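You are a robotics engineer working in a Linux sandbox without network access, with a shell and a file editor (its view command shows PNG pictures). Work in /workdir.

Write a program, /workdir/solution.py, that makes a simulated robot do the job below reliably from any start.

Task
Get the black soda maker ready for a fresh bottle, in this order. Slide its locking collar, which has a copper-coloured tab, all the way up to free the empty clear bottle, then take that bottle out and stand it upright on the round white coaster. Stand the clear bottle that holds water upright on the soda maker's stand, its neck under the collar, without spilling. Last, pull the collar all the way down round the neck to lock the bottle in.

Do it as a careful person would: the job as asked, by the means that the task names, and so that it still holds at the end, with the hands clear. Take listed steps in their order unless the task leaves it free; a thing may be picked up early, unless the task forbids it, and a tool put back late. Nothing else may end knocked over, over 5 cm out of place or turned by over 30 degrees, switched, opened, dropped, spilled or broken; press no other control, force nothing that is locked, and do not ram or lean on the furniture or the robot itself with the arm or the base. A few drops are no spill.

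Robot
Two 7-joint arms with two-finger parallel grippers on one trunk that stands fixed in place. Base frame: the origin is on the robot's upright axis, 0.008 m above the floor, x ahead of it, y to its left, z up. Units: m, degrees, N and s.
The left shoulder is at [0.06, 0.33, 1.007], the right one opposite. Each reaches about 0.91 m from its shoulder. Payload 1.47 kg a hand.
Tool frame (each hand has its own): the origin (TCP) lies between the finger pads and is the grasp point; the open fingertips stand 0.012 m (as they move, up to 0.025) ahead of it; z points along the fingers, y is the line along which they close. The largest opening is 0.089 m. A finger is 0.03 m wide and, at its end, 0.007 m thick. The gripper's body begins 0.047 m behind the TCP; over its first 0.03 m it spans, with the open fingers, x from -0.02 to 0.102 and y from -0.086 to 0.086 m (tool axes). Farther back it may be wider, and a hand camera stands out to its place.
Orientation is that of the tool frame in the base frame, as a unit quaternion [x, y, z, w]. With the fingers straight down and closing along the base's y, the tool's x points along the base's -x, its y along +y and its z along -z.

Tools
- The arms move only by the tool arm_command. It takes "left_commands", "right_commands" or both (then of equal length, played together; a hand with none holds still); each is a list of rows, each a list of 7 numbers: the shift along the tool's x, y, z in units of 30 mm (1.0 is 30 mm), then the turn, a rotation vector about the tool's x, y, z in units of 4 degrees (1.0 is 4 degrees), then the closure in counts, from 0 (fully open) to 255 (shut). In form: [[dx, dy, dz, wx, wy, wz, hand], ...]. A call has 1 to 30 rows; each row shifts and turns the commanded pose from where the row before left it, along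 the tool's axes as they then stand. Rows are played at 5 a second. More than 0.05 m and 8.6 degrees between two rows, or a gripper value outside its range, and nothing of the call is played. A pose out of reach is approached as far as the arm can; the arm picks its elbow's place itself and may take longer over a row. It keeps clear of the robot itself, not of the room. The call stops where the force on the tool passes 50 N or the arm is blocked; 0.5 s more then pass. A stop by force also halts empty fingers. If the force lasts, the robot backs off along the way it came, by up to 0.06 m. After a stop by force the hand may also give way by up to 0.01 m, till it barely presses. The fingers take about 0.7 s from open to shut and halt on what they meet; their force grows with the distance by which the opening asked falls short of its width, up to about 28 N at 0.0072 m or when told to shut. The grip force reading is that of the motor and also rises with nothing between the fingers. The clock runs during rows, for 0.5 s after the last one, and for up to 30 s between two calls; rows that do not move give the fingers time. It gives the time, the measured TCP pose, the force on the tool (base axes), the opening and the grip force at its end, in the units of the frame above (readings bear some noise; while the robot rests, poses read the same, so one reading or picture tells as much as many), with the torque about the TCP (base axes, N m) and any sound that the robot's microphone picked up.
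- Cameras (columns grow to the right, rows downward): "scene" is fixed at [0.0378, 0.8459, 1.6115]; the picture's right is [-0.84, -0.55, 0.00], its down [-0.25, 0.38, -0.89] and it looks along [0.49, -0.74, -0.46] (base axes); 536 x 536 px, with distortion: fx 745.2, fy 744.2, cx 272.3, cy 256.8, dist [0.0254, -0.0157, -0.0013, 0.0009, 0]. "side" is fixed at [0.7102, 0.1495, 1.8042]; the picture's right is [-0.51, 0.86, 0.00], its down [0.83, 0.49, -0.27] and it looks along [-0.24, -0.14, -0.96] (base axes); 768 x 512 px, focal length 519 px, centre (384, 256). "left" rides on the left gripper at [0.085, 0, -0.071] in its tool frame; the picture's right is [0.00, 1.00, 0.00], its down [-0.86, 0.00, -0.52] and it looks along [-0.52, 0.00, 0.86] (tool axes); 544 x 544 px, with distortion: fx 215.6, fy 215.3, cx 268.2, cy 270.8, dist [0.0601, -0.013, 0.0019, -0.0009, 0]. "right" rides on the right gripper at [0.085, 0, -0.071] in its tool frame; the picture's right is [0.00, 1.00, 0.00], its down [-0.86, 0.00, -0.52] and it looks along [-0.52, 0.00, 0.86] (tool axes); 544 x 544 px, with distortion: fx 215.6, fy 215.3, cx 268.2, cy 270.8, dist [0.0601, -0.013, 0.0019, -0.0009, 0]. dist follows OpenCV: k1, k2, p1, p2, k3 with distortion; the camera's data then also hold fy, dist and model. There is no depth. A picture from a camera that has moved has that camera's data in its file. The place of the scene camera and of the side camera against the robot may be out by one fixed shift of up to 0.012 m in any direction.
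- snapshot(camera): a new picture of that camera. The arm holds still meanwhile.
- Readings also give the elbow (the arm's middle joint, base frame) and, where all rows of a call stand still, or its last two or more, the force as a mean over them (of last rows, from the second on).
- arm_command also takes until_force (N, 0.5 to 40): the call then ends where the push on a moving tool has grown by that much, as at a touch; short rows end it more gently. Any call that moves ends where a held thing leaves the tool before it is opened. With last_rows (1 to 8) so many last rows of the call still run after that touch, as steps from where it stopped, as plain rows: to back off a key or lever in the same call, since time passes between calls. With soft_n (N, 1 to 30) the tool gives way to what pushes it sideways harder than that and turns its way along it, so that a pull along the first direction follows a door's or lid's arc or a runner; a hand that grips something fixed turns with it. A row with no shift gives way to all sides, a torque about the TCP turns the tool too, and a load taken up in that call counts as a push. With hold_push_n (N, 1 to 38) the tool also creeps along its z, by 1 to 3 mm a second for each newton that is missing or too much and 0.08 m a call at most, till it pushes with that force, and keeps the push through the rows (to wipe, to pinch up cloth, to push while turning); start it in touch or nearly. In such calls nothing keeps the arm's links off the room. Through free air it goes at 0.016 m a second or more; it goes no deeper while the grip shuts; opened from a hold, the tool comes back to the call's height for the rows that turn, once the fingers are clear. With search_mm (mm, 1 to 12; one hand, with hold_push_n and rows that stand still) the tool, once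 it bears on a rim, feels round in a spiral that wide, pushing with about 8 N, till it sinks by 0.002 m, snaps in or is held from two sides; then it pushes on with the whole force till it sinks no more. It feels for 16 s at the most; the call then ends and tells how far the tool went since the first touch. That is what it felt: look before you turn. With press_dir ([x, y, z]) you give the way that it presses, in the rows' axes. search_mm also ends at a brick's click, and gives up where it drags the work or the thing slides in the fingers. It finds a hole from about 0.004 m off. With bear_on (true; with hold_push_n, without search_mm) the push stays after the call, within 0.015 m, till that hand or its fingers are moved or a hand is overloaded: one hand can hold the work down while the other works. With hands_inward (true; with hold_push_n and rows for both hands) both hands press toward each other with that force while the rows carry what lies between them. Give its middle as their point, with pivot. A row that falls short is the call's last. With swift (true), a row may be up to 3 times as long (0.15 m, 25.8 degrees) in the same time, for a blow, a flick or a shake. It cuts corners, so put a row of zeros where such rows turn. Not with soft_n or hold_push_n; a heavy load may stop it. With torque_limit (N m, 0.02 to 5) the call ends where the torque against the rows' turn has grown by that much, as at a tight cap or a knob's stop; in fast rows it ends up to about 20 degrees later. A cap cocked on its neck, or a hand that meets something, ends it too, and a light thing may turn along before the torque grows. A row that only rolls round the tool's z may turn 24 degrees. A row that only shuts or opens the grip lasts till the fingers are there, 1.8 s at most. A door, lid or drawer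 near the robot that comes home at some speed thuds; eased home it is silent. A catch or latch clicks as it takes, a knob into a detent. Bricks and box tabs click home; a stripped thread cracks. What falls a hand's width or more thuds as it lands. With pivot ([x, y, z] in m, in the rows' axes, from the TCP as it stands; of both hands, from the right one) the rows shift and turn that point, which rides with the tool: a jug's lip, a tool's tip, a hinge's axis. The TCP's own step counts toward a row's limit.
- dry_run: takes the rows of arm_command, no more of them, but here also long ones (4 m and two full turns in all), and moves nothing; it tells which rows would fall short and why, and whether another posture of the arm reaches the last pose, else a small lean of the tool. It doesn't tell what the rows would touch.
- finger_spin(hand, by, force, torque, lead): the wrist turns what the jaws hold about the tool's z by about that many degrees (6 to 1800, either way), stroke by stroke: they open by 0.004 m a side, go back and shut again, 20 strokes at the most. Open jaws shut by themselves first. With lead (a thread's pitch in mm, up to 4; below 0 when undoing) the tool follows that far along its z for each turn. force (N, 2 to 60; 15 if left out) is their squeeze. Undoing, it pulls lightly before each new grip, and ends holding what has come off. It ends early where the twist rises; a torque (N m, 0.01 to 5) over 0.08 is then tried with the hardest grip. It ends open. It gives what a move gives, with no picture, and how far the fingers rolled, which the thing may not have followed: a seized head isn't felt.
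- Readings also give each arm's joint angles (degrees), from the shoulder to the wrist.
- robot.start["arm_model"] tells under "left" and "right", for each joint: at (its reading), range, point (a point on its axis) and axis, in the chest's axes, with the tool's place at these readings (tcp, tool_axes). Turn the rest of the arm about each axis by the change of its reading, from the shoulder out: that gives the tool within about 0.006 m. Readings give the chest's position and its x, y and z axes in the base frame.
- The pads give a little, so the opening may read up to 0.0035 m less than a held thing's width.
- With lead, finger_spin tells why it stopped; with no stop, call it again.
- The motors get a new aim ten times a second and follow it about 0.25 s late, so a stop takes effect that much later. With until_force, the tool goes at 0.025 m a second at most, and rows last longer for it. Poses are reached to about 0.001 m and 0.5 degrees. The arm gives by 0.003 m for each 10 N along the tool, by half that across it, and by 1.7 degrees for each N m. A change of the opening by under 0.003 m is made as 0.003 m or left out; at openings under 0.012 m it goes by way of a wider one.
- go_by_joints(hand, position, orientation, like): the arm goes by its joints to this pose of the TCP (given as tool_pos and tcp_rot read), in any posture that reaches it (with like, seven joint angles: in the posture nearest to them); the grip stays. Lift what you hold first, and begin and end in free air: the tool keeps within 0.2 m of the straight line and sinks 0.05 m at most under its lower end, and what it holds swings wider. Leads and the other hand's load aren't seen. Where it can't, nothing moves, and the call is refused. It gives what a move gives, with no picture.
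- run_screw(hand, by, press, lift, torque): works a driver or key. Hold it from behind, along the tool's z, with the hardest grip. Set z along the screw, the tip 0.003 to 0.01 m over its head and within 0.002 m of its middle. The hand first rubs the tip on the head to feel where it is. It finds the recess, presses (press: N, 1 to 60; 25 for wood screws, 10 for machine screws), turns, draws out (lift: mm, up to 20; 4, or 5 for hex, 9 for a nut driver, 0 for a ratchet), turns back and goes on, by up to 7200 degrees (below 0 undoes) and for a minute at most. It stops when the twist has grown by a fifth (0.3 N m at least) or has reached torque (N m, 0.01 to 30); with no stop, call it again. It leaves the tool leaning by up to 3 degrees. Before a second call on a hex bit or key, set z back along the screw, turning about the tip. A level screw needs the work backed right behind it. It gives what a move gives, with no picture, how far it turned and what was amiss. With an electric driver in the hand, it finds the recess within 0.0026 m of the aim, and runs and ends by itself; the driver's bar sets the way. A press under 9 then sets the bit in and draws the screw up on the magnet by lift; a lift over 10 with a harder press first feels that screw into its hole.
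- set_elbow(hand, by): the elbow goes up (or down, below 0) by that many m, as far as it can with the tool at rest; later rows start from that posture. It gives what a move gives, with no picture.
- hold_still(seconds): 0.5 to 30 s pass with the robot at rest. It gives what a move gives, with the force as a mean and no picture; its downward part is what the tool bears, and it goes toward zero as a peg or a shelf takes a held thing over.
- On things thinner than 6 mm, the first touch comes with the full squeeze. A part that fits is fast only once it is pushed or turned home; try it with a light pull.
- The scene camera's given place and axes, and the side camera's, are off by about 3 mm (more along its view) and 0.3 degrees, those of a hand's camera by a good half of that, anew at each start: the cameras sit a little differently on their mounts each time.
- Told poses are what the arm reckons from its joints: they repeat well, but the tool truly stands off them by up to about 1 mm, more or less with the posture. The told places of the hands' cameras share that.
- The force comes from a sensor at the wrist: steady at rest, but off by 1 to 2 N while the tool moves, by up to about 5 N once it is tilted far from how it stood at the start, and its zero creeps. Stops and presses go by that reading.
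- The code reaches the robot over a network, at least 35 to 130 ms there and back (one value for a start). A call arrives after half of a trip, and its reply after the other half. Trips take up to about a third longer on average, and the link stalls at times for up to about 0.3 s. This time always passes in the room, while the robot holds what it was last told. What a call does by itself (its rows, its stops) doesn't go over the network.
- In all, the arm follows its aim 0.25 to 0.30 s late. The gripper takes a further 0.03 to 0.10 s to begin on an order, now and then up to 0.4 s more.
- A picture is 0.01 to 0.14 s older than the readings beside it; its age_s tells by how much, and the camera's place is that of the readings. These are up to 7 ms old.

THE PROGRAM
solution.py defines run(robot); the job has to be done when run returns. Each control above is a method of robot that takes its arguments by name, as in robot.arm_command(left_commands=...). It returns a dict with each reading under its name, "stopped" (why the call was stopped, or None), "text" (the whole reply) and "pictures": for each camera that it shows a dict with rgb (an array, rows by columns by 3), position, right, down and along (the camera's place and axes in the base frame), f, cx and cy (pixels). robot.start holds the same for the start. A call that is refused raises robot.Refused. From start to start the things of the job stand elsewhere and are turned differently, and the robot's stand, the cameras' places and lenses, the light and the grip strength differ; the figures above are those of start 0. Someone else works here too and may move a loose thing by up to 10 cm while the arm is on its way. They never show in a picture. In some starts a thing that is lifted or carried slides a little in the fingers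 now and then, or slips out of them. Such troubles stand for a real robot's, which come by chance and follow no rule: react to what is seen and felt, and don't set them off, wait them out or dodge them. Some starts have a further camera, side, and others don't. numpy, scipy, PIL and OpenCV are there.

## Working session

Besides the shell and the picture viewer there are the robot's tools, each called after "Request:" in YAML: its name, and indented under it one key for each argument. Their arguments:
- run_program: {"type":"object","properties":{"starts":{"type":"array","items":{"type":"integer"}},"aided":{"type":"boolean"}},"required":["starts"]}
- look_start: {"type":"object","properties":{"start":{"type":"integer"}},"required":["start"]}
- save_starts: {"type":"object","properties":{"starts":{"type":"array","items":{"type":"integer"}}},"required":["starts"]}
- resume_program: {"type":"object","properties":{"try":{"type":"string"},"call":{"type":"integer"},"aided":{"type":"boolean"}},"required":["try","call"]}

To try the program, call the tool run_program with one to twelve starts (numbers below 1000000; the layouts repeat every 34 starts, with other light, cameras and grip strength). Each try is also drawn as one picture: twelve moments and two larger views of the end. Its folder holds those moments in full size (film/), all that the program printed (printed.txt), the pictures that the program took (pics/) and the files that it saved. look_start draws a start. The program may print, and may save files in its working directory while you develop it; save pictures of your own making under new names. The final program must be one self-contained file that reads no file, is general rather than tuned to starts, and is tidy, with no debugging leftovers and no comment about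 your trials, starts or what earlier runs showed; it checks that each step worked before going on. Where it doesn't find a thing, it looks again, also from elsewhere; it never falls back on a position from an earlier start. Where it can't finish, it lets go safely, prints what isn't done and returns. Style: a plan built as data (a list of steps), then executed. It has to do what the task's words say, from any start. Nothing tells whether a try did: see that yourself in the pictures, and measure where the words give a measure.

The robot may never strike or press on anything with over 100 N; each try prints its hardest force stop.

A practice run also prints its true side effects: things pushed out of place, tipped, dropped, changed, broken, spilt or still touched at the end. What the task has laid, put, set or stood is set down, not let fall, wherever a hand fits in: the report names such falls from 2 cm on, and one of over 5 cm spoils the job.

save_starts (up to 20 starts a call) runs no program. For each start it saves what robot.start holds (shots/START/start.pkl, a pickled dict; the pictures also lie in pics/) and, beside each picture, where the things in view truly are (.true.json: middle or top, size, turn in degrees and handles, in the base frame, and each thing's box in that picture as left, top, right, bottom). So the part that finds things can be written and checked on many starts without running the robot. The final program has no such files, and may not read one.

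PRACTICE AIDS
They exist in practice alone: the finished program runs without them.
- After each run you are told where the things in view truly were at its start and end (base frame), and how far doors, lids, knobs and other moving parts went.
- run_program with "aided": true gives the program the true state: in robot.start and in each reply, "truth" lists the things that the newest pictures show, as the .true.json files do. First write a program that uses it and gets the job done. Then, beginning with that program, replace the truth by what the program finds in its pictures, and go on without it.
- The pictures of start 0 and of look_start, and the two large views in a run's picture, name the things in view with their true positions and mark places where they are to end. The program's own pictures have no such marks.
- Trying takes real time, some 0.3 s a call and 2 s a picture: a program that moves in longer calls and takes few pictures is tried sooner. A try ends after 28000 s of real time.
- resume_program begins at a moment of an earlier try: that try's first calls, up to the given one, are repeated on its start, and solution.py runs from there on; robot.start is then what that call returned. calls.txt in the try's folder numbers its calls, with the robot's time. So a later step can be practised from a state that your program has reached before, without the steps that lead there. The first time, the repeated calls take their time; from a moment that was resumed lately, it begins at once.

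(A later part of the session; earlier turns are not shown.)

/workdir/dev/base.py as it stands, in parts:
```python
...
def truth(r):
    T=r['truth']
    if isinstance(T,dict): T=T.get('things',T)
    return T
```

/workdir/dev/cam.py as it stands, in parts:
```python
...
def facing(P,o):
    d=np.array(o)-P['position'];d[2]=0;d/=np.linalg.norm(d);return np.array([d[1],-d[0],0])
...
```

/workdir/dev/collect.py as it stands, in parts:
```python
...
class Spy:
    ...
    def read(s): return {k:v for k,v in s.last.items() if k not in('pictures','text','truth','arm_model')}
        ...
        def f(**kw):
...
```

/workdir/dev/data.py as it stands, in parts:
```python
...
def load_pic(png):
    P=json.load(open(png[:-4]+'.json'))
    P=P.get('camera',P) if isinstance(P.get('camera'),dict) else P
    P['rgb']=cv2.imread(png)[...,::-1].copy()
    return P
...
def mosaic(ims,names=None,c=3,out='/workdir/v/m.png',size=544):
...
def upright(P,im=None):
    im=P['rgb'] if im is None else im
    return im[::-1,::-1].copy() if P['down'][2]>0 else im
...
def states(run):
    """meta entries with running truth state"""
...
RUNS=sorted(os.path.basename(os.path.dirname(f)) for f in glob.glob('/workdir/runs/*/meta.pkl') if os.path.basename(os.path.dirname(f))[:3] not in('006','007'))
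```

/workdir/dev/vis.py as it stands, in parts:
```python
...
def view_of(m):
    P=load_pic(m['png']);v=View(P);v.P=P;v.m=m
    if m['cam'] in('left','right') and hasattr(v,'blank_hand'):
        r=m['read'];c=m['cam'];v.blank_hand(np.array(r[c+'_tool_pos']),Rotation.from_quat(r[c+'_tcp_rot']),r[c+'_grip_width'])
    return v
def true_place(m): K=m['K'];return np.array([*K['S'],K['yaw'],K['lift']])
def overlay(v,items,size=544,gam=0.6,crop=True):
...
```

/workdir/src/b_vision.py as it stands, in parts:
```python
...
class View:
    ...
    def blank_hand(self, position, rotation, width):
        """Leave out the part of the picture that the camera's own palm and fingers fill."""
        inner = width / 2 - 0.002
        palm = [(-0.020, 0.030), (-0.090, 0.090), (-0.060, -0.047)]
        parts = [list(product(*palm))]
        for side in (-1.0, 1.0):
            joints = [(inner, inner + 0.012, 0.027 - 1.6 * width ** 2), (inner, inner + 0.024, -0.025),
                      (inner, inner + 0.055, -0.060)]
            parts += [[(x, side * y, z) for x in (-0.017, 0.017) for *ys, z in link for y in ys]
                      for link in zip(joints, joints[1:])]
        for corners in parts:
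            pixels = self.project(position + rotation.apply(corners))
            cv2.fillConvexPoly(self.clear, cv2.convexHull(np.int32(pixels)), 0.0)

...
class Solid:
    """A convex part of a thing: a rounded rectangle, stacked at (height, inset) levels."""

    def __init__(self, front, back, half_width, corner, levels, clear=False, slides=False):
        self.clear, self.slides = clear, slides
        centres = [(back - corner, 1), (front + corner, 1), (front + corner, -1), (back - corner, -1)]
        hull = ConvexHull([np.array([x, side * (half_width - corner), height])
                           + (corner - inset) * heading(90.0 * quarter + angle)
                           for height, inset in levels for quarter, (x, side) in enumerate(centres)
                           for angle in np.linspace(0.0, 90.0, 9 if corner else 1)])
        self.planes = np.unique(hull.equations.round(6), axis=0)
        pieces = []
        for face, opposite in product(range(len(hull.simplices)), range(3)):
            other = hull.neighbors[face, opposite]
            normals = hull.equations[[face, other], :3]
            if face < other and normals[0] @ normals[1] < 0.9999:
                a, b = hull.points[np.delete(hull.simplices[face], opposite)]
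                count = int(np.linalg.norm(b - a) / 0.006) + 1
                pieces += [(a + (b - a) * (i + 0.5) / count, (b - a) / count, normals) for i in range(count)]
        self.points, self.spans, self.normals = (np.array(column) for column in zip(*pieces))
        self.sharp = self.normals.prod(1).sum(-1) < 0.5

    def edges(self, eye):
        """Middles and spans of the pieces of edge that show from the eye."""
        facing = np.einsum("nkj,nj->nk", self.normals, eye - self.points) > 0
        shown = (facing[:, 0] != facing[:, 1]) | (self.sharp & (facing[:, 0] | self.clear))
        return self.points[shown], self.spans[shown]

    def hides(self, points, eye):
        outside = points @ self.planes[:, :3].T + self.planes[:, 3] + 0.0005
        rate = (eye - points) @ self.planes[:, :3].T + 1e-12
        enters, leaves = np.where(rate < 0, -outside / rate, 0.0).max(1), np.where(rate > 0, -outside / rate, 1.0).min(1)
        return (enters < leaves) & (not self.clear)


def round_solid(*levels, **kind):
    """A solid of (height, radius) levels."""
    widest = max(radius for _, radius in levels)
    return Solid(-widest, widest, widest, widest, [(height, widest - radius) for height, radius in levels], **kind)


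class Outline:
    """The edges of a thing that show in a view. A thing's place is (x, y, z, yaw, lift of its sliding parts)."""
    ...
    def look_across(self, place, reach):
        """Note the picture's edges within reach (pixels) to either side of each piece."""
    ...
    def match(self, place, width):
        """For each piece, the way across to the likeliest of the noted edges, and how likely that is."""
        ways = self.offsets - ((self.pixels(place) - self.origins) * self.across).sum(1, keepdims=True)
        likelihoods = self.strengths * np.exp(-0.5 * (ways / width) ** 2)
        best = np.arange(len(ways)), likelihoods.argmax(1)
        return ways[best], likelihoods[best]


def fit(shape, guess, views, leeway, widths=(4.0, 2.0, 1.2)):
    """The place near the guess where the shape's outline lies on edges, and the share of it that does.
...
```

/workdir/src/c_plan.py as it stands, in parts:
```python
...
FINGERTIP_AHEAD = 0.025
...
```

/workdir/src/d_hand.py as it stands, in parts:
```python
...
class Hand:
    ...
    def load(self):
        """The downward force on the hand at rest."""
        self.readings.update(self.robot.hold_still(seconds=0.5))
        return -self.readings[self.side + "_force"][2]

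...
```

View /workdir/v/m.png

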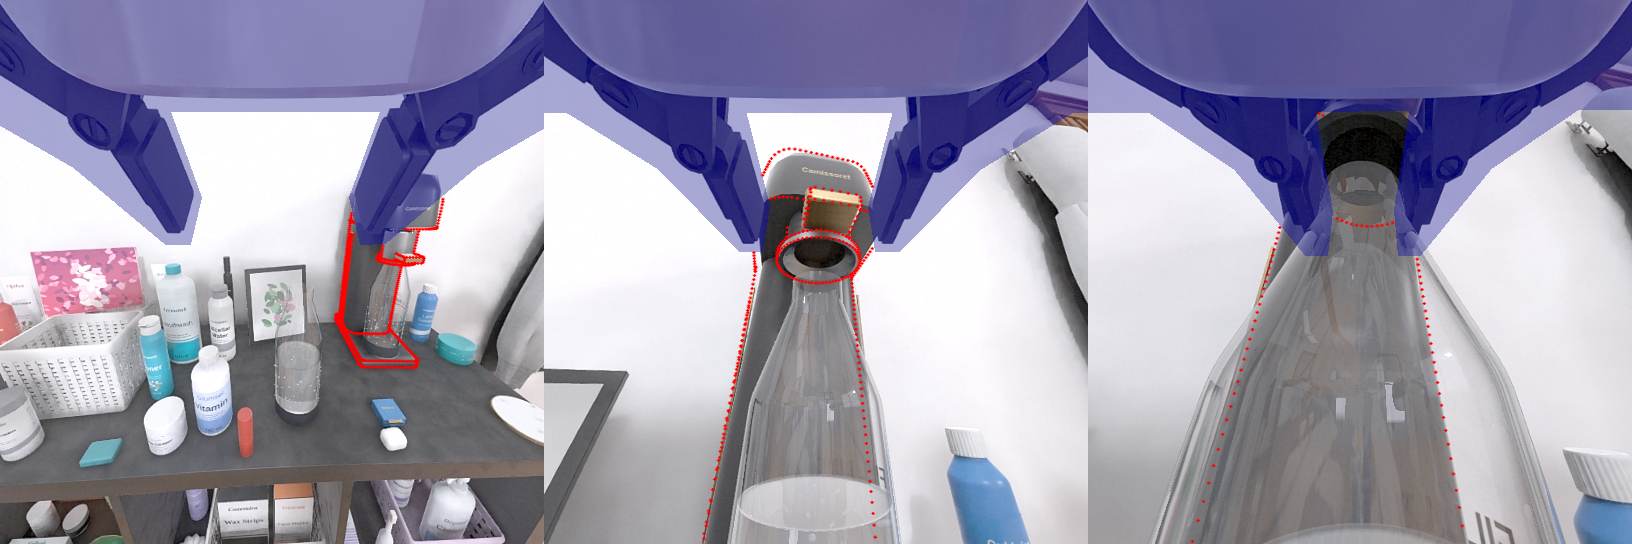

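```bash
cd /workdir && python3 - <<'E'
s=open('src/b_vision.py').read()
s=s.replace('''[(inner, inner + 0.012, 0.027 - 1.6 * width ** 2), (inner, inner + 0.024, -0.025),
                      (inner, inner + 0.055, -0.060)]''','''[(inner, inner + 0.010, FINGERTIP_AHEAD - 1.5 * width ** 2), (inner, inner + 0.018, -0.025),
                      (inner, inner + 0.042, -0.060)]''')
open('src/b_vision.py','w').write(s)
E
cat > dev/model.py <<'E'
from vis import *
import json
D0=dict(hf=-33,hb=156,hw=61,hc=38,h0=303,h1=350,i1=1,h2=380,i2=6,h3=394,i3=16,h4=400,i4=33,
 cf=55,cb=156,cw=61,cc=33,pf=-51,pw=65,pc=8,p0=-16,pm=-7,pi=4,p1=-2,sf=88,sb=100,sw=64,s0=25,s1=275,
 tf=-60,tw=18,t0=240,t1=251,fr=36.5,f0=229,f1=235,kr=29,dr=45)
def model(D):
    g=type('D',(),{k:v/1000 for k,v in D.items()})
    return [Solid(g.hf,g.hb,g.hw,g.hc,[(g.h0,0),(g.h1,g.i1),(g.h2,g.i2),(g.h3,g.i3),(g.h4,min(g.i4,g.hc-.001))]),
      Solid(g.cf,g.cb,g.cw,g.cc,[(g.p1-.002,0),(g.h0+.002,0)]),Solid(g.pf,g.cb,g.pw,g.pc,[(g.p0,0),(g.pm,0),(g.p1,g.pi)]),
      Solid(g.sf,g.sb,g.sw,0,[(g.s0,0),(g.s1,0)]),
      Solid(g.tf,-.02,g.tw,0,[(g.t0,0),(g.t1,0)],slides=True),round_solid((g.f0,g.fr),(g.f1,g.fr),slides=True),
      round_solid((g.f1-.002,g.kr),(.31,g.kr),slides=True)]
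def calibrate(model,D,V,truth,leeway,rounds,steps,out):
    for rnd,step in zip(range(rounds),steps):
        M=model(D);T=np.array([truth(v.m) for v in V]);F=[fit(M,t,[v],leeway(v),widths=(3,1.5)) for t,v in zip(T,V)]
        P=np.array([f[0] for f in F]);E=P-T
        for key in set((v.m['tag'],v.m['cam'] in('left','right')) for v in V):
            sel=np.array([(v.m['tag'],v.m['cam'] in('left','right'))==key for v in V])
            if rnd==rounds-1:print(key,sel.sum(),E[sel].mean(0)*[1e3,1e3,1e3,1,1e3],E[sel].std(0)*[1e3,1e3,1e3,1,1e3])
            if key[1]:P[sel]-=np.median(E[sel],0)
        print(rnd,'q',np.mean([f[1] for f in F]),flush=True)
        def score(D):
            M=model(D);tot=0
            for v,p in zip(V,P):
                o=Outline(M,p,v)
                if len(o.points)<5:continue
                o.look_across(p,3);w,l=o.match(p,1.0+step/4);tot+=np.average(l,weights=o.lengths)
            return tot/len(V)
        base=score(D)
        for k in D:
            a,b=[score({**D,k:D[k]+d}) for d in(-step,step)]
            c=2*base-a-b
            d=np.clip(step*(b-a)/(2*c),-step,step) if c>1e-9 else step*np.sign(b-a)
            if abs(d)>0.1:D[k]=round(float(D[k]+d),1);base=score(D)
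        print(base,D,flush=True);json.dump(D,open(out,'w'))
if __name__=='__main__':
    rng=np.random.default_rng(0);V=[]
    for run in RUNS:
        for m in states(run):
            hand=m['cam'] in('left','right')
            if run=='005_start19':continue
            if hand and m['tag'] in('tab look','tab near','tab after','full after','full near','empty after') and rng.random()<0.75 or not hand and m['tag']=='rest' and rng.random()<0.6: V.append(view_of(m))
    print(len(V))
    calibrate(model,D0,V,true_place,lambda v:[.002,.002,.002,.5,0] if v.m['cam'] in('left','right') else [.01,.01,.01,.5,0],6,[2,2,1.5,1,1,.7],'/tmp/D.json')
E
time python3 dev/model.py
```

```text
86
0 q 0.6149326599779069
0.682085038447158 {'hf': -34.9, 'hb': 155.1, 'hw': 60.5, 'hc': 38.7, 'h0': 305.0, 'h1': 348.0, 'i1': 1.5, 'h2': 380, 'i2': 6, 'h3': 396.0, 'i3': 15.5, 'h4': 399.0, 'i4': 31.0, 'cf': 53.0, 'cb': 155.7, 'cw': 63.0, 'cc': 32.7, 'pf': -50.1, 'pw': 67.0, 'pc': 10.0, 'p0': -14.0, 'pm': -5.9, 'pi': 5.0, 'p1': -0.8, 'sf': 89.2, 'sb': 100.2, 'sw': 63.6, 's0': 26.6, 's1': 275.5, 'tf': -59.6, 'tw': 18.6, 't0': 242.0, 't1': 250.1, 'fr': 35.4, 'f0': 228.7, 'f1': 235, 'kr': 30.4, 'dr': 45}
1 q 0.7161476553051286
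0.7221329007646032 {'hf': -35.9, 'hb': 154.9, 'hw': 60.5, 'hc': 39.1, 'h0': 305.0, 'h1': 346.0, 'i1': 1.9, 'h2': 378.0, 'i2': 6, 'h3': 395.5, 'i3': 15.5, 'h4': 398.0, 'i4': 33.0, 'cf': 51.6, 'cb': 153.7, 'cw': 63.5, 'cc': 34.7, 'pf': -49.6, 'pw': 67.2, 'pc': 12.0, 'p0': -14.3, 'pm': -3.9, 'pi': 4.1, 'p1': 0.1, 'sf': 90.2, 'sb': 100.5, 'sw': 62.7, 's0': 26.6, 's1': 275.5, 'tf': -59.4, 'tw': 19.0, 't0': 241.5, 't1': 250.1, 'fr': 35.4, 'f0': 228.5, 'f1': 235, 'kr': 30.2, 'dr': 45}
2 q 0.7310382238195229
0.7105379851376266 {'hf': -36.6, 'hb': 154.9, 'hw': 60.6, 'hc': 39.1, 'h0': 305.0, 'h1': 344.5, 'i1': 2.2, 'h2': 377.1, 'i2': 6, 'h3': 395.1, 'i3': 15.5, 'h4': 396.5, 'i4': 34.5, 'cf': 51.7, 'cb': 153.9, 'cw': 64.1, 'cc': 36.2, 'pf': -49.3, 'pw': 67.0, 'pc': 11.3, 'p0': -14.5, 'pm': -3.8, 'pi': 3.5, 'p1': 0.7, 'sf': 90.2, 'sb': 100.5, 'sw': 62.0, 's0': 26.6, 's1': 275.5, 'tf': -59.6, 'tw': 19.0, 't0': 241.3, 't1': 250.1, 'fr': 35.4, 'f0': 228.5, 'f1': 235, 'kr': 30.2, 'dr': 45}
3 q 0.7349862713994395
0.6915569336535512 {'hf': -36.8, 'hb': 155.0, 'hw': 60.7, 'hc': 39.1, 'h0': 304.8, 'h1': 343.5, 'i1': 2.3, 'h2': 376.6, 'i2': 5.6, 'h3': 394.8, 'i3': 15.6, 'h4': 395.5, 'i4': 33.5, 'cf': 51.7, 'cb': 154.0, 'cw': 64.6, 'cc': 37.2, 'pf': -49.3, 'pw': 66.9, 'pc': 11.0, 'p0': -14.5, 'pm': -2.8, 'pi': 3.1, 'p1': 0.3, 'sf': 90.2, 'sb': 100.5, 'sw': 62.0, 's0': 26.6, 's1': 275.5, 'tf': -59.6, 'tw': 19.2, 't0': 241.3, 't1': 250.1, 'fr': 35.4, 'f0': 228.4, 'f1': 234.8, 'kr': 30.2, 'dr': 45}
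4 q 0.7381893461045609
0.6929019827127367 {'hf': -37.0, 'hb': 155.1, 'hw': 60.7, 'hc': 38.9, 'h0': 304.7, 'h1': 342.5, 'i1': 2.7, 'h2': 377.1, 'i2': 5.4, 'h3': 394.5, 'i3': 15.5, 'h4': 396.5, 'i4': 34.5, 'cf': 51.7, 'cb': 153.9, 'cw': 65.2, 'cc': 38.2, 'pf': -49.3, 'pw': 66.7, 'pc': 10.7, 'p0': -14.5, 'pm': -1.8, 'pi': 2.6, 'p1': 0.7, 'sf': 90.2, 'sb': 100.5, 'sw': 62.0, 's0': 26.6, 's1': 275.5, 'tf': -59.6, 'tw': 19.2, 't0': 241.3, 't1': 250.1, 'fr': 35.7, 'f0': 228.4, 'f1': 234.8, 'kr': 30.2, 'dr': 45}
('tab after', True) 11 [-0.3  0.2  0.3 -0.1  0. ] [1.3 2.1 0.8 0.3 0. ]
('tab near', True) 15 [-0.1  0.6  0.1 -0.1  0. ] [1.4 2.2 1.2 0.4 0. ]
('full near', True) 9 [ 0.1 -0.3 -0.3  0.   0. ] [1.2 1.  1.3 0.3 0. ]
('full after', True) 7 [ 0.3 -0.3  0.1  0.3  0. ] [1.3 1.9 1.6 0.3 0. ]
('rest', False) 15 [ 1.9  1.8  2.2 -0.1  0. ] [2.6 4.5 4.8 0.2 0. ]
('tab look', True) 24 [-0.6  0.2  0.3  0.   0. ] [1.3 2.  1.1 0.1 0. ]
('empty after', True) 5 [-0.9  1.  -0.3  0.3  0. ] [0.9 2.3 1.  0.2 0. ]
5 q 0.7409868973945786
0.6884097300850403 {'hf': -37.5, 'hb': 155.1, 'hw': 60.7, 'hc': 38.8, 'h0': 304.6, 'h1': 341.8, 'i1': 3.1, 'h2': 376.4, 'i2': 5.5, 'h3': 395.2, 'i3': 16.2, 'h4': 397.2, 'i4': 33.8, 'cf': 51.4, 'cb': 153.6, 'cw': 65.9, 'cc': 38.8, 'pf': -49.3, 'pw': 66.5, 'pc': 10.0, 'p0': -14.5, 'pm': -1.1, 'pi': 2.2, 'p1': 1.0, 'sf': 90.2, 'sb': 100.5, 'sw': 62.0, 's0': 26.6, 's1': 275.5, 'tf': -59.8, 'tw': 19.1, 't0': 241.3, 't1': 250.1, 'fr': 35.7, 'f0': 228.4, 'f1': 234.8, 'kr': 30.2, 'dr': 45}
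real	5m24.847s
user	4m35.312s
sys	0m48.192s
```

```bash
cd /workdir && cat > /tmp/a.py <<'E'
import sys;sys.path.insert(0,'/workdir/dev')
from model import *
D=json.load(open('/tmp/D.json'));D.update(cw=61,cc=30,cf=53,sw=64,p1=-1,pm=-4,pi=3)
M=model(D);ims=[]
for run,i in [('005_start1',18),('005_start1',35),('005_start7',6),('008_start10',53),('005_start1',10),('005_start1',8)]:
    m=states(run)[i];v=view_of(m);t=time.time();p,q=fit(M,true_place(m),[v],[.005,.005,.005,2,0]);print(time.time()-t,(p-true_place(m))*[1e3,1e3,1e3,1,1e3],q);ims.append(overlay(v,[(M,p,(255,0,0))]))
mosaic(ims)
E
python3 /tmp/a.py
```

```text
0.02090001106262207 [-1.7 -2.2 -4.3 -0.4  0. ] 0.6709960932174259
0.019475698471069336 [-3.2  2.7 -1.2 -0.3  0. ] 0.754669235095323
0.018916845321655273 [-6.3 -1.9 -2.2  0.6  0. ] 0.6746580126811045
0.015092611312866211 [-2.   1.6 -0.3 -0.2  0. ] 0.7320268079092711
0.016130685806274414 [-0.6 -0.  -3.  -2.   0. ] 0.7011177082055262
0.017903804779052734 [-0.9 -0.1 -1.5  1.7  0. ] 0.654030900654302
```

View /workdir/v/m.png

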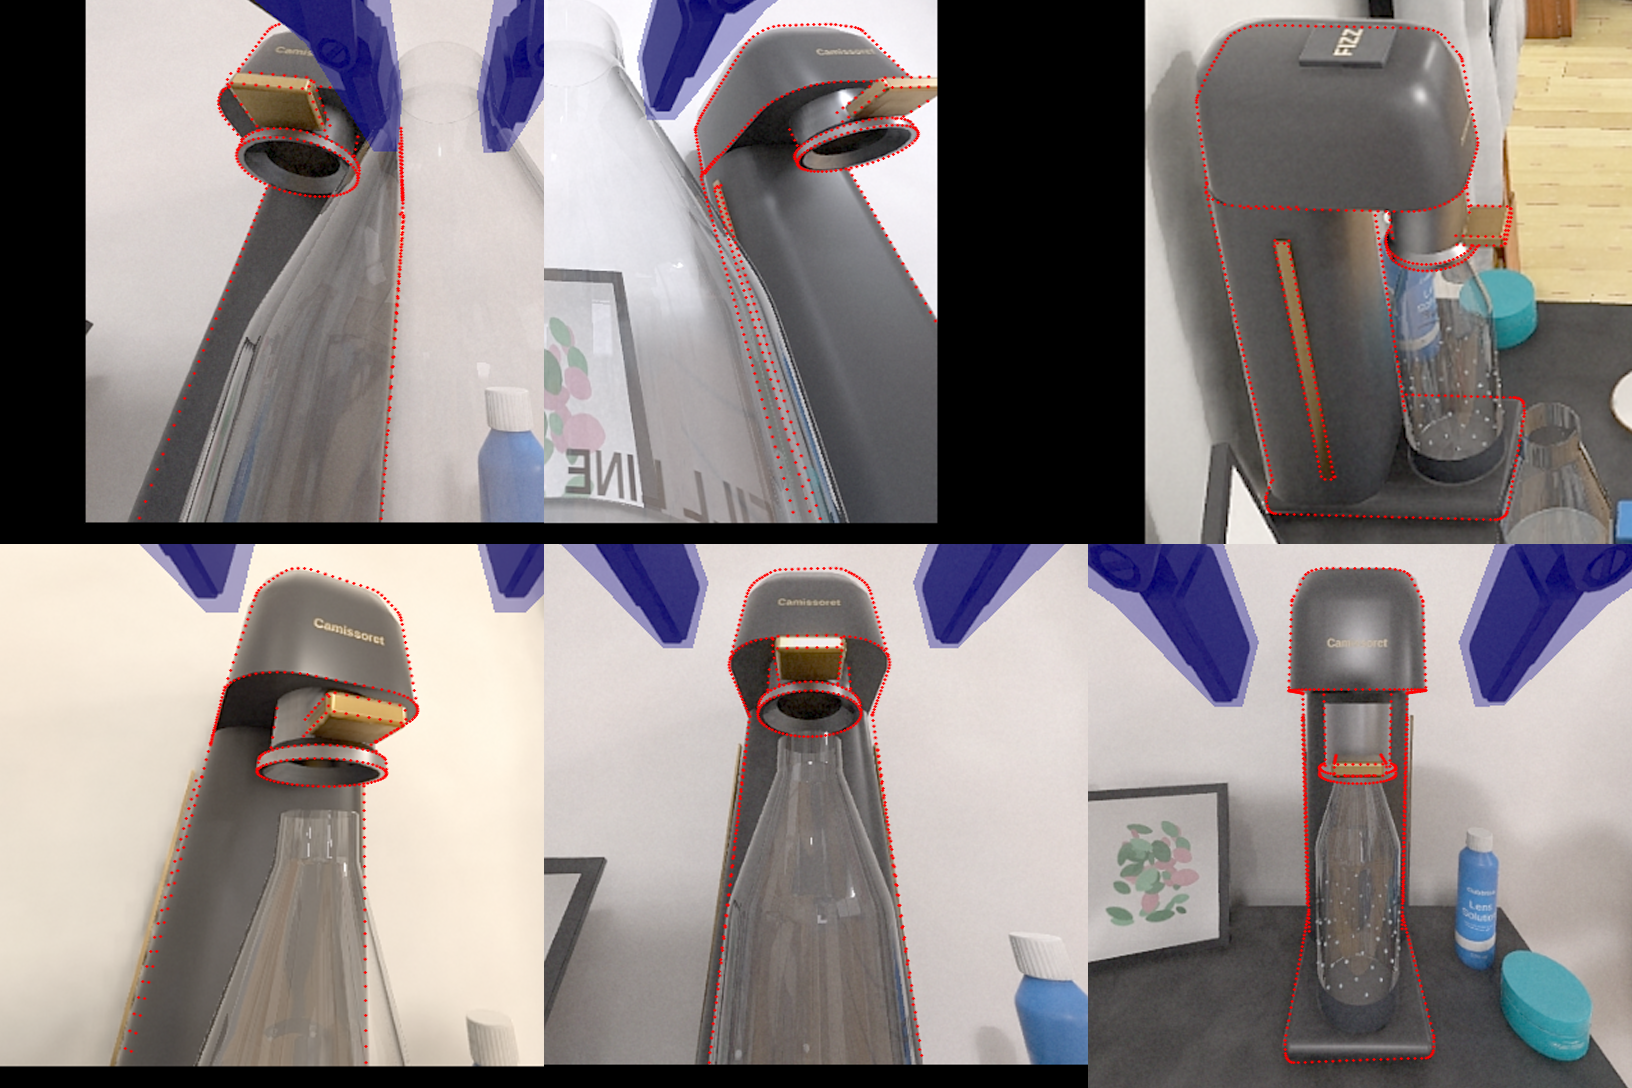

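```bash
cd /workdir && python3 - <<'E'
s=open('src/b_vision.py').read()
s=s.replace("corner, levels, clear=False, slides=False):","corner, levels, facets=3, clear=False, slides=False):")
s=s.replace("np.linspace(0.0, 90.0, 9 if corner else 1)","np.linspace(0.0, 90.0, facets + 1)")
s=s.replace("[(height, widest - radius) for height, radius in levels], **kind)","[(height, widest - radius) for height, radius in levels], 8, **kind)")
open('src/b_vision.py','w').write(s)
s=open('dev/model.py').read()
s=s.replace("min(g.i4,g.hc-.001))])","min(g.i4,g.hc-.001))],NF[0])").replace("[(g.p1-.002,0),(g.h0+.002,0)])","[(g.p1-.002,0),(g.h0+.002,g.ci)],NF[0])").replace("def model(D)","NF=[3]\ndef model(D)")
s=s.replace("rounds,steps,out):","rounds,steps,out,keys=None):").replace("for k in D:","for k in keys or D:")
a=s.index("    calibrate(model,D0")
s=s[:a]+'''    D=json.load(open('/tmp/D.json'));D.update(cw=64,cc=36,cf=50,cb=157,ci=3,sw=67,p1=-1,pm=-4,pi=3,hc=36,h1=350,i1=3);NF[0]=int(sys.argv[1])
    calibrate(model,D,V,true_place,lambda v:[.003,.003,.003,.5,0] if v.m['cam'] in('left','right') else [.01,.01,.01,.5,0],6,[2,1.5,1.5,1,1,.7],'/tmp/D%d.json'%NF[0],'hf hb hw hc i1 h2 i2 h3 i3 cf cb cw cc ci sf sb sw'.split())
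'''
open('dev/model.py','w').write(s)
E
export OMP_NUM_THREADS=1 OPENBLAS_NUM_THREADS=1; (python3 dev/model.py 2 > /tmp/c2.txt &) ; python3 dev/model.py 3 > /tmp/c3.txt; sleep 5; tail -n 9 /tmp/c2.txt; tail -n 2 /tmp/c3.txt
```

```text
('tab after', True) 11 [0.4 0.3 0.5 0.2 0. ] [1.  2.4 1.  0.4 0. ]
('tab near', True) 15 [0.9 0.7 0.6 0.1 0. ] [1.7 2.4 1.3 0.3 0. ]
('full after', True) 7 [ 1.5 -0.6  1.1  0.3  0. ] [1.3 2.7 1.5 0.3 0. ]
('rest', False) 15 [ 2.   1.9  2.  -0.1  0. ] [2.4 5.1 4.9 0.2 0. ]
('full near', True) 9 [ 2.1 -2.3  0.8  0.3  0. ] [1.  2.  1.7 0.4 0. ]
('empty after', True) 5 [ 0.4  0.6  0.  -0.1  0. ] [2.  2.9 0.8 0.1 0. ]
('tab look', True) 24 [ 0.   0.2  0.3 -0.   0. ] [1.9 2.2 1.2 0.2 0. ]
5 q 0.7795226348617628
0.6781628165987282 {'hf': -37.9, 'hb': 155.4, 'hw': 60.9, 'hc': 33.3, 'h0': 304.6, 'h1': 350, 'i1': 5.5, 'h2': 376.5, 'i2': 6.0, 'h3': 396.0, 'i3': 18.3, 'h4': 397.2, 'i4': 33.8, 'cf': 47.7, 'cb': 153.6, 'cw': 66.8, 'cc': 35.8, 'pf': -49.3, 'pw': 66.5, 'pc': 10.0, 'p0': -14.5, 'pm': -4, 'pi': 3, 'p1': -1, 'sf': 87.7, 'sb': 98.2, 'sw': 67.0, 's0': 26.6, 's1': 275.5, 'tf': -59.8, 'tw': 19.1, 't0': 241.3, 't1': 250.1, 'fr': 35.7, 'f0': 228.4, 'f1': 234.8, 'kr': 30.2, 'dr': 45, 'ci': 0.4}
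5 q 0.7954873881610608
0.7092234027767411 {'hf': -37.8, 'hb': 154.9, 'hw': 60.8, 'hc': 36.4, 'h0': 304.6, 'h1': 350, 'i1': 8.1, 'h2': 375.5, 'i2': 5.7, 'h3': 395.8, 'i3': 17.9, 'h4': 397.2, 'i4': 33.8, 'cf': 48.7, 'cb': 157.3, 'cw': 67.6, 'cc': 39.9, 'pf': -49.3, 'pw': 66.5, 'pc': 10.0, 'p0': -14.5, 'pm': -4, 'pi': 3, 'p1': -1, 'sf': 86.2, 'sb': 96.9, 'sw': 67, 's0': 26.6, 's1': 275.5, 'tf': -59.8, 'tw': 19.1, 't0': 241.3, 't1': 250.1, 'fr': 35.7, 'f0': 228.4, 'f1': 234.8, 'kr': 30.2, 'dr': 45, 'ci': 6.1}
```

```bash
cd /workdir && cat > src/b2_find.py <<'E'
# ---------------------------------------------------------------- finding the things

SODA_MAKER = [
    Solid(-0.038, 0.155, 0.061, 0.036, [(0.3046, 0.0), (0.376, 0.0057), (0.396, 0.018)]),       # head
    Solid(0.049, 0.157, 0.067, 0.039, [(-0.003, 0.0), (0.306, 0.006)]),                         # column
    Solid(-0.049, 0.157, 0.0665, 0.010, [(-0.0145, 0.0), (-0.004, 0.0), (-0.001, 0.003)]),      # base
    Solid(0.0865, 0.097, 0.0672, 0.0, [(0.027, 0.0), (0.275, 0.0)]),                            # copper strips
    Solid(-0.060, -0.020, 0.019, 0.0, [(0.241, 0.0), (0.250, 0.0)], slides=True),               # tab
    round_solid((0.2284, 0.0357), (0.2348, 0.0357), slides=True),                               # collar's flange
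    round_solid((0.233, 0.0302), (0.310, 0.0302), slides=True)]                                 # collar
E
cat > dev/bmodel.py <<'E'
from model import *
B0=dict(c0=37,ch=6,cr=41,ct=22,br=40.5,bt=160,nf=225,nr=20,top=245,wl=115,wr=39)
def bmodel(D):
    g=type('D',(),{k:v/1000 for k,v in D.items()})
    return [round_solid((0,g.c0),(g.ch,g.cr),(g.ct,g.cr)),round_solid((.015,g.cr-.001),(g.ct,g.br),(g.bt,g.br),(g.nf,g.nr),clear=True),round_solid((g.nf,g.nr),(g.top,g.nr),clear=True),round_solid((.015,g.wr),(g.wl,g.wr),clear=True)]
def tb(m,n='full'):return np.array([*m['K'][n],0,0])
if __name__=='__main__':
    M=bmodel(B0);ims=[]
    for run,tag,cam in [('005_start1','full look',0),('008_start3','full near',0),('008_start28','full around',0),('008_start10','rest',0),('008_start17','rest',2),('008_start18','full done',0)]:
        m=[m for m in states(run) if m['tag']==tag][cam];v=view_of(m);p,q=fit(M,tb(m),[v],[.003,.003,.003,0,0]);print((p-tb(m))*1e3,q);ims.append(overlay(v,[(M,p,(255,0,0))]))
    mosaic(ims)
E
python3 dev/bmodel.py
```

```text
[5.  0.8 1.3 0.  0. ] 0.6342311392101813
[-1.7 -0.5 -0.3  0.   0. ] 0.5595336173179122
[-0.2 -0.4 -2.7  0.   0. ] 0.4575957603130605
[ 0.7 -1.   2.3  0.   0. ] 0.665084282287348
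[2.5 1.4 2.9 0.  0. ] 0.6067403191881121
[ 0.1 -2.3  1.5  0.   0. ] 0.5454549405948332
```

View /workdir/v/m.png

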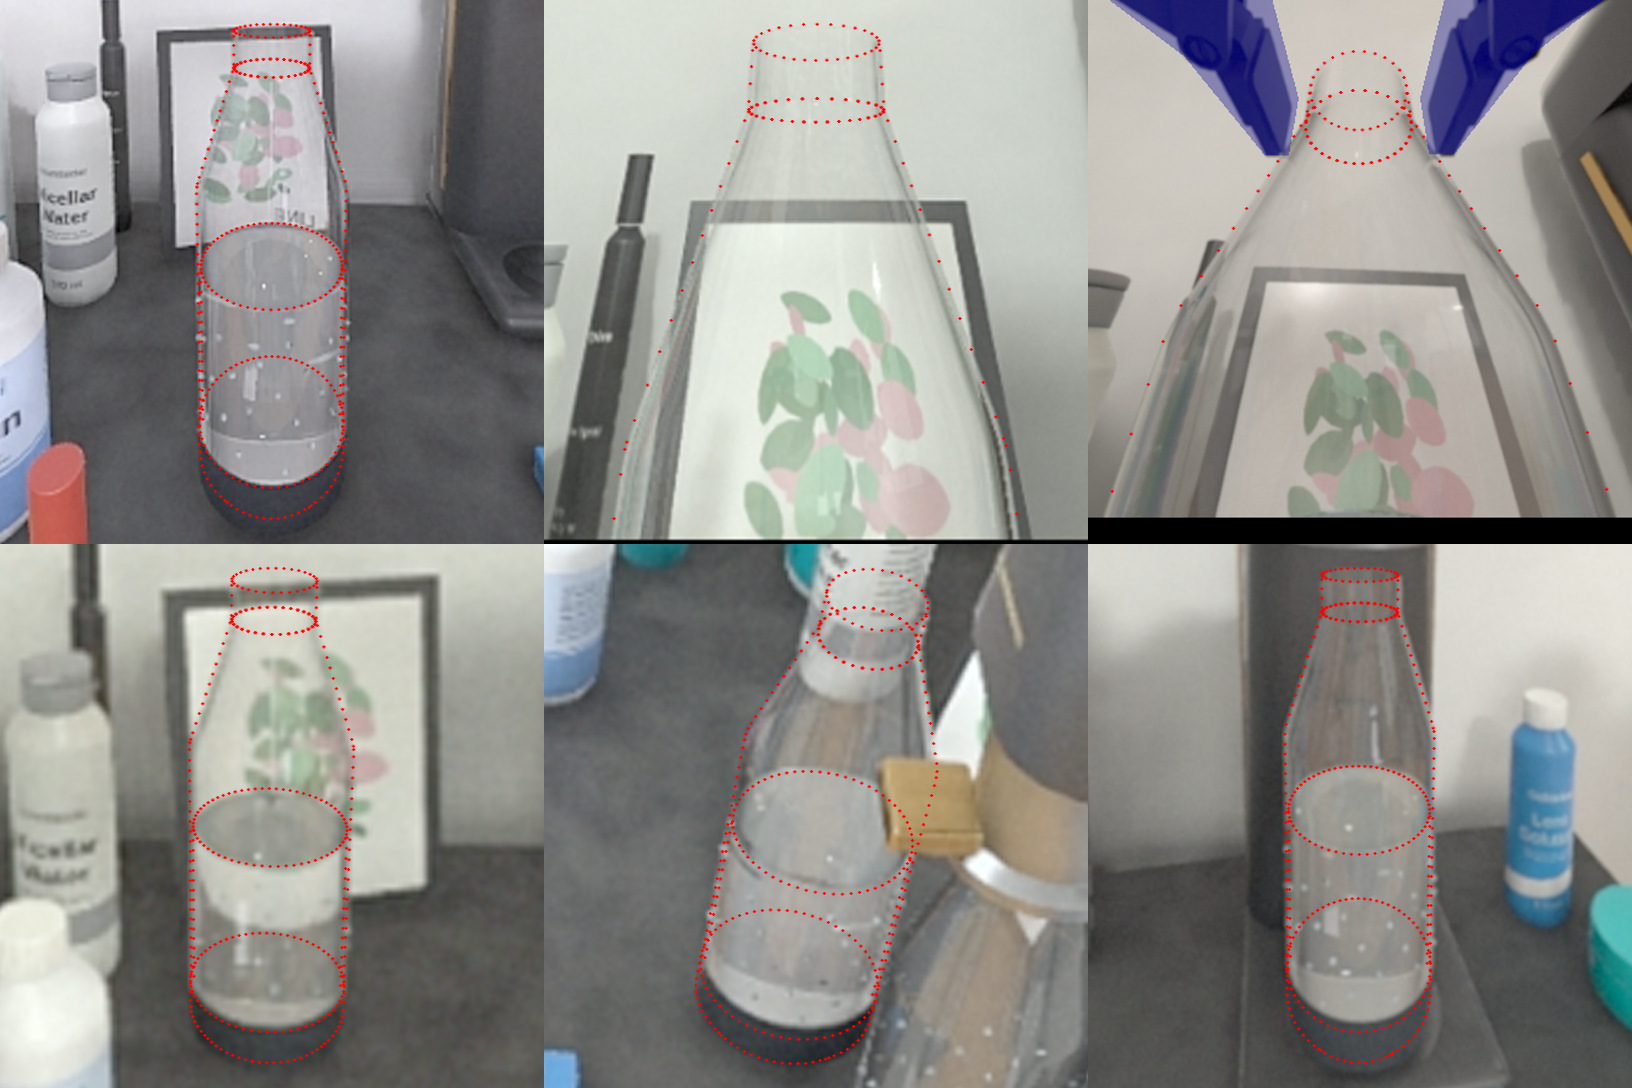

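```bash
cd /workdir && python3 - <<'E'
s=open('src/b_vision.py').read()
s=s.replace("/ 0.006) + 1","/ 0.004) + 1")
s=s.replace('''        self.sharp = self.normals.prod(1).sum(-1) < 0.5
''','''        self.sharp = self.normals.prod(1).sum(-1) < 0.5
        self.seen_through = clear & (self.normals[..., 2].max(1) > 0.99)
''')
s=s.replace("(facing[:, 0] | self.clear))","(facing[:, 0] | self.seen_through))")
s=s.replace('''        outside = points @ self.planes[:, :3].T + self.planes[:, 3] + 0.0005
''','''        """Which of the points lie in the solid or, unless it is clear, behind it."""
        outside = points @ self.planes[:, :3].T + self.planes[:, 3] + 0.0005
        if self.clear:
            return outside.max(1) < -0.002
''')
s=s.replace("return (enters < leaves) & (not self.clear)","return enters < leaves")
open('src/b_vision.py','w').write(s)
E
cat > dev/bmodel.py <<'E'
from model import *
B0=dict(ct=22,br=40,bt=160,nf=225,nr=20,top=245,wl=115,wr=39)
def bmodel(D):
    g=type('D',(),{k:v/1000 for k,v in D.items()})
    return [round_solid((g.ct,g.br),(g.bt,g.br),(.24,g.br+(g.nr-g.br)*(.24-g.bt)/(g.nf-g.bt)),clear=True),round_solid((.21,g.nr),(g.top,g.nr),clear=True),round_solid((g.ct,g.wr),(g.wl,g.wr),clear=True)]
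def tb(m,n='full'):return np.array([*m['K'][n],0,0])
if __name__=='__main__':
    V=[]
    for run in RUNS:
        if run=='005_start19':continue
        for m in states(run):
            if m['cam'] in('left','right') and (m['tag'] in('full look','full near','full around') or m['tag']=='rest' and m['cam']=='left' or m['tag'] in('full after','full done')):
                v=view_of(m)
                if Outline(bmodel(B0),tb(m),v).share>0.3:V.append(v)
    print(len(V))
    calibrate(bmodel,B0,V,tb,lambda v:[.003,.003,.002,0,0],5,[1,1,.7,.5,.5],'/tmp/B.json')
E
export OMP_NUM_THREADS=1 OPENBLAS_NUM_THREADS=1; time python3 dev/bmodel.py
```

```text
79
0 q 0.7300497402496361
0.6735277458816126 {'ct': 23.0, 'br': 40, 'bt': 160.4, 'nf': 225.4, 'nr': 20.1, 'top': 244.8, 'wl': 116.0, 'wr': 39.5}
1 q 0.7444954118593657
0.6963067641310597 {'ct': 24.0, 'br': 40, 'bt': 160.2, 'nf': 225.2, 'nr': 20.1, 'top': 244.8, 'wl': 116.4, 'wr': 39.9}
2 q 0.7562523878230998
0.6972364601261116 {'ct': 24.7, 'br': 40.2, 'bt': 159.9, 'nf': 225.4, 'nr': 20.1, 'top': 244.9, 'wl': 116.4, 'wr': 40.2}
3 q 0.7646870341034796
0.6885516003710556 {'ct': 25.2, 'br': 40.2, 'bt': 159.4, 'nf': 225.9, 'nr': 20.1, 'top': 244.9, 'wl': 116.9, 'wr': 40.2}
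('full look', True) 22 [0.2 0.2 0.2 0.  0. ] [1.5 1.8 0.8 0.  0. ]
('rest', True) 15 [ 0.2 -0.9  0.   0.   0. ] [1.1 1.2 0.7 0.  0. ]
('full after', True) 9 [-0.4 -0.2 -0.   0.   0. ] [0.6 2.  1.5 0.  0. ]
('full done', True) 20 [ 0.2 -0.7 -0.   0.   0. ] [1.2 1.9 0.9 0.  0. ]
('full near', True) 4 [-1.5  0.4  1.1  0.   0. ] [1.2 2.4 0.8 0.  0. ]
('full around', True) 9 [ 0.1 -0.4  0.5  0.   0. ] [1.  0.9 1.2 0.  0. ]
4 q 0.76804687555778
0.6974751325146084 {'ct': 25.7, 'br': 40.3, 'bt': 159.4, 'nf': 225.8, 'nr': 20.1, 'top': 245.1, 'wl': 117.4, 'wr': 40.4}
real	0m19.087s
user	0m18.764s
sys	0m0.240s
```

```bash
cd /workdir && cat > /tmp/a.py <<'E'
import sys;sys.path.insert(0,'/workdir/dev')
from vis import *
ims=[];nm=[]
for run in ['008_start23','008_start3','008_start28']:
    for m in states(run):
        if m['tag'] in('start','rest') and m['cam'] in('left','right'):
            P=load_pic(m['png']);ims.append(upright(P));nm.append(run[9:]+' '+m['cam']+' '+m['tag'])
mosaic(ims,nm,c=4,size=400)
E
python3 /tmp/a.py
```

```text
(no output)
```

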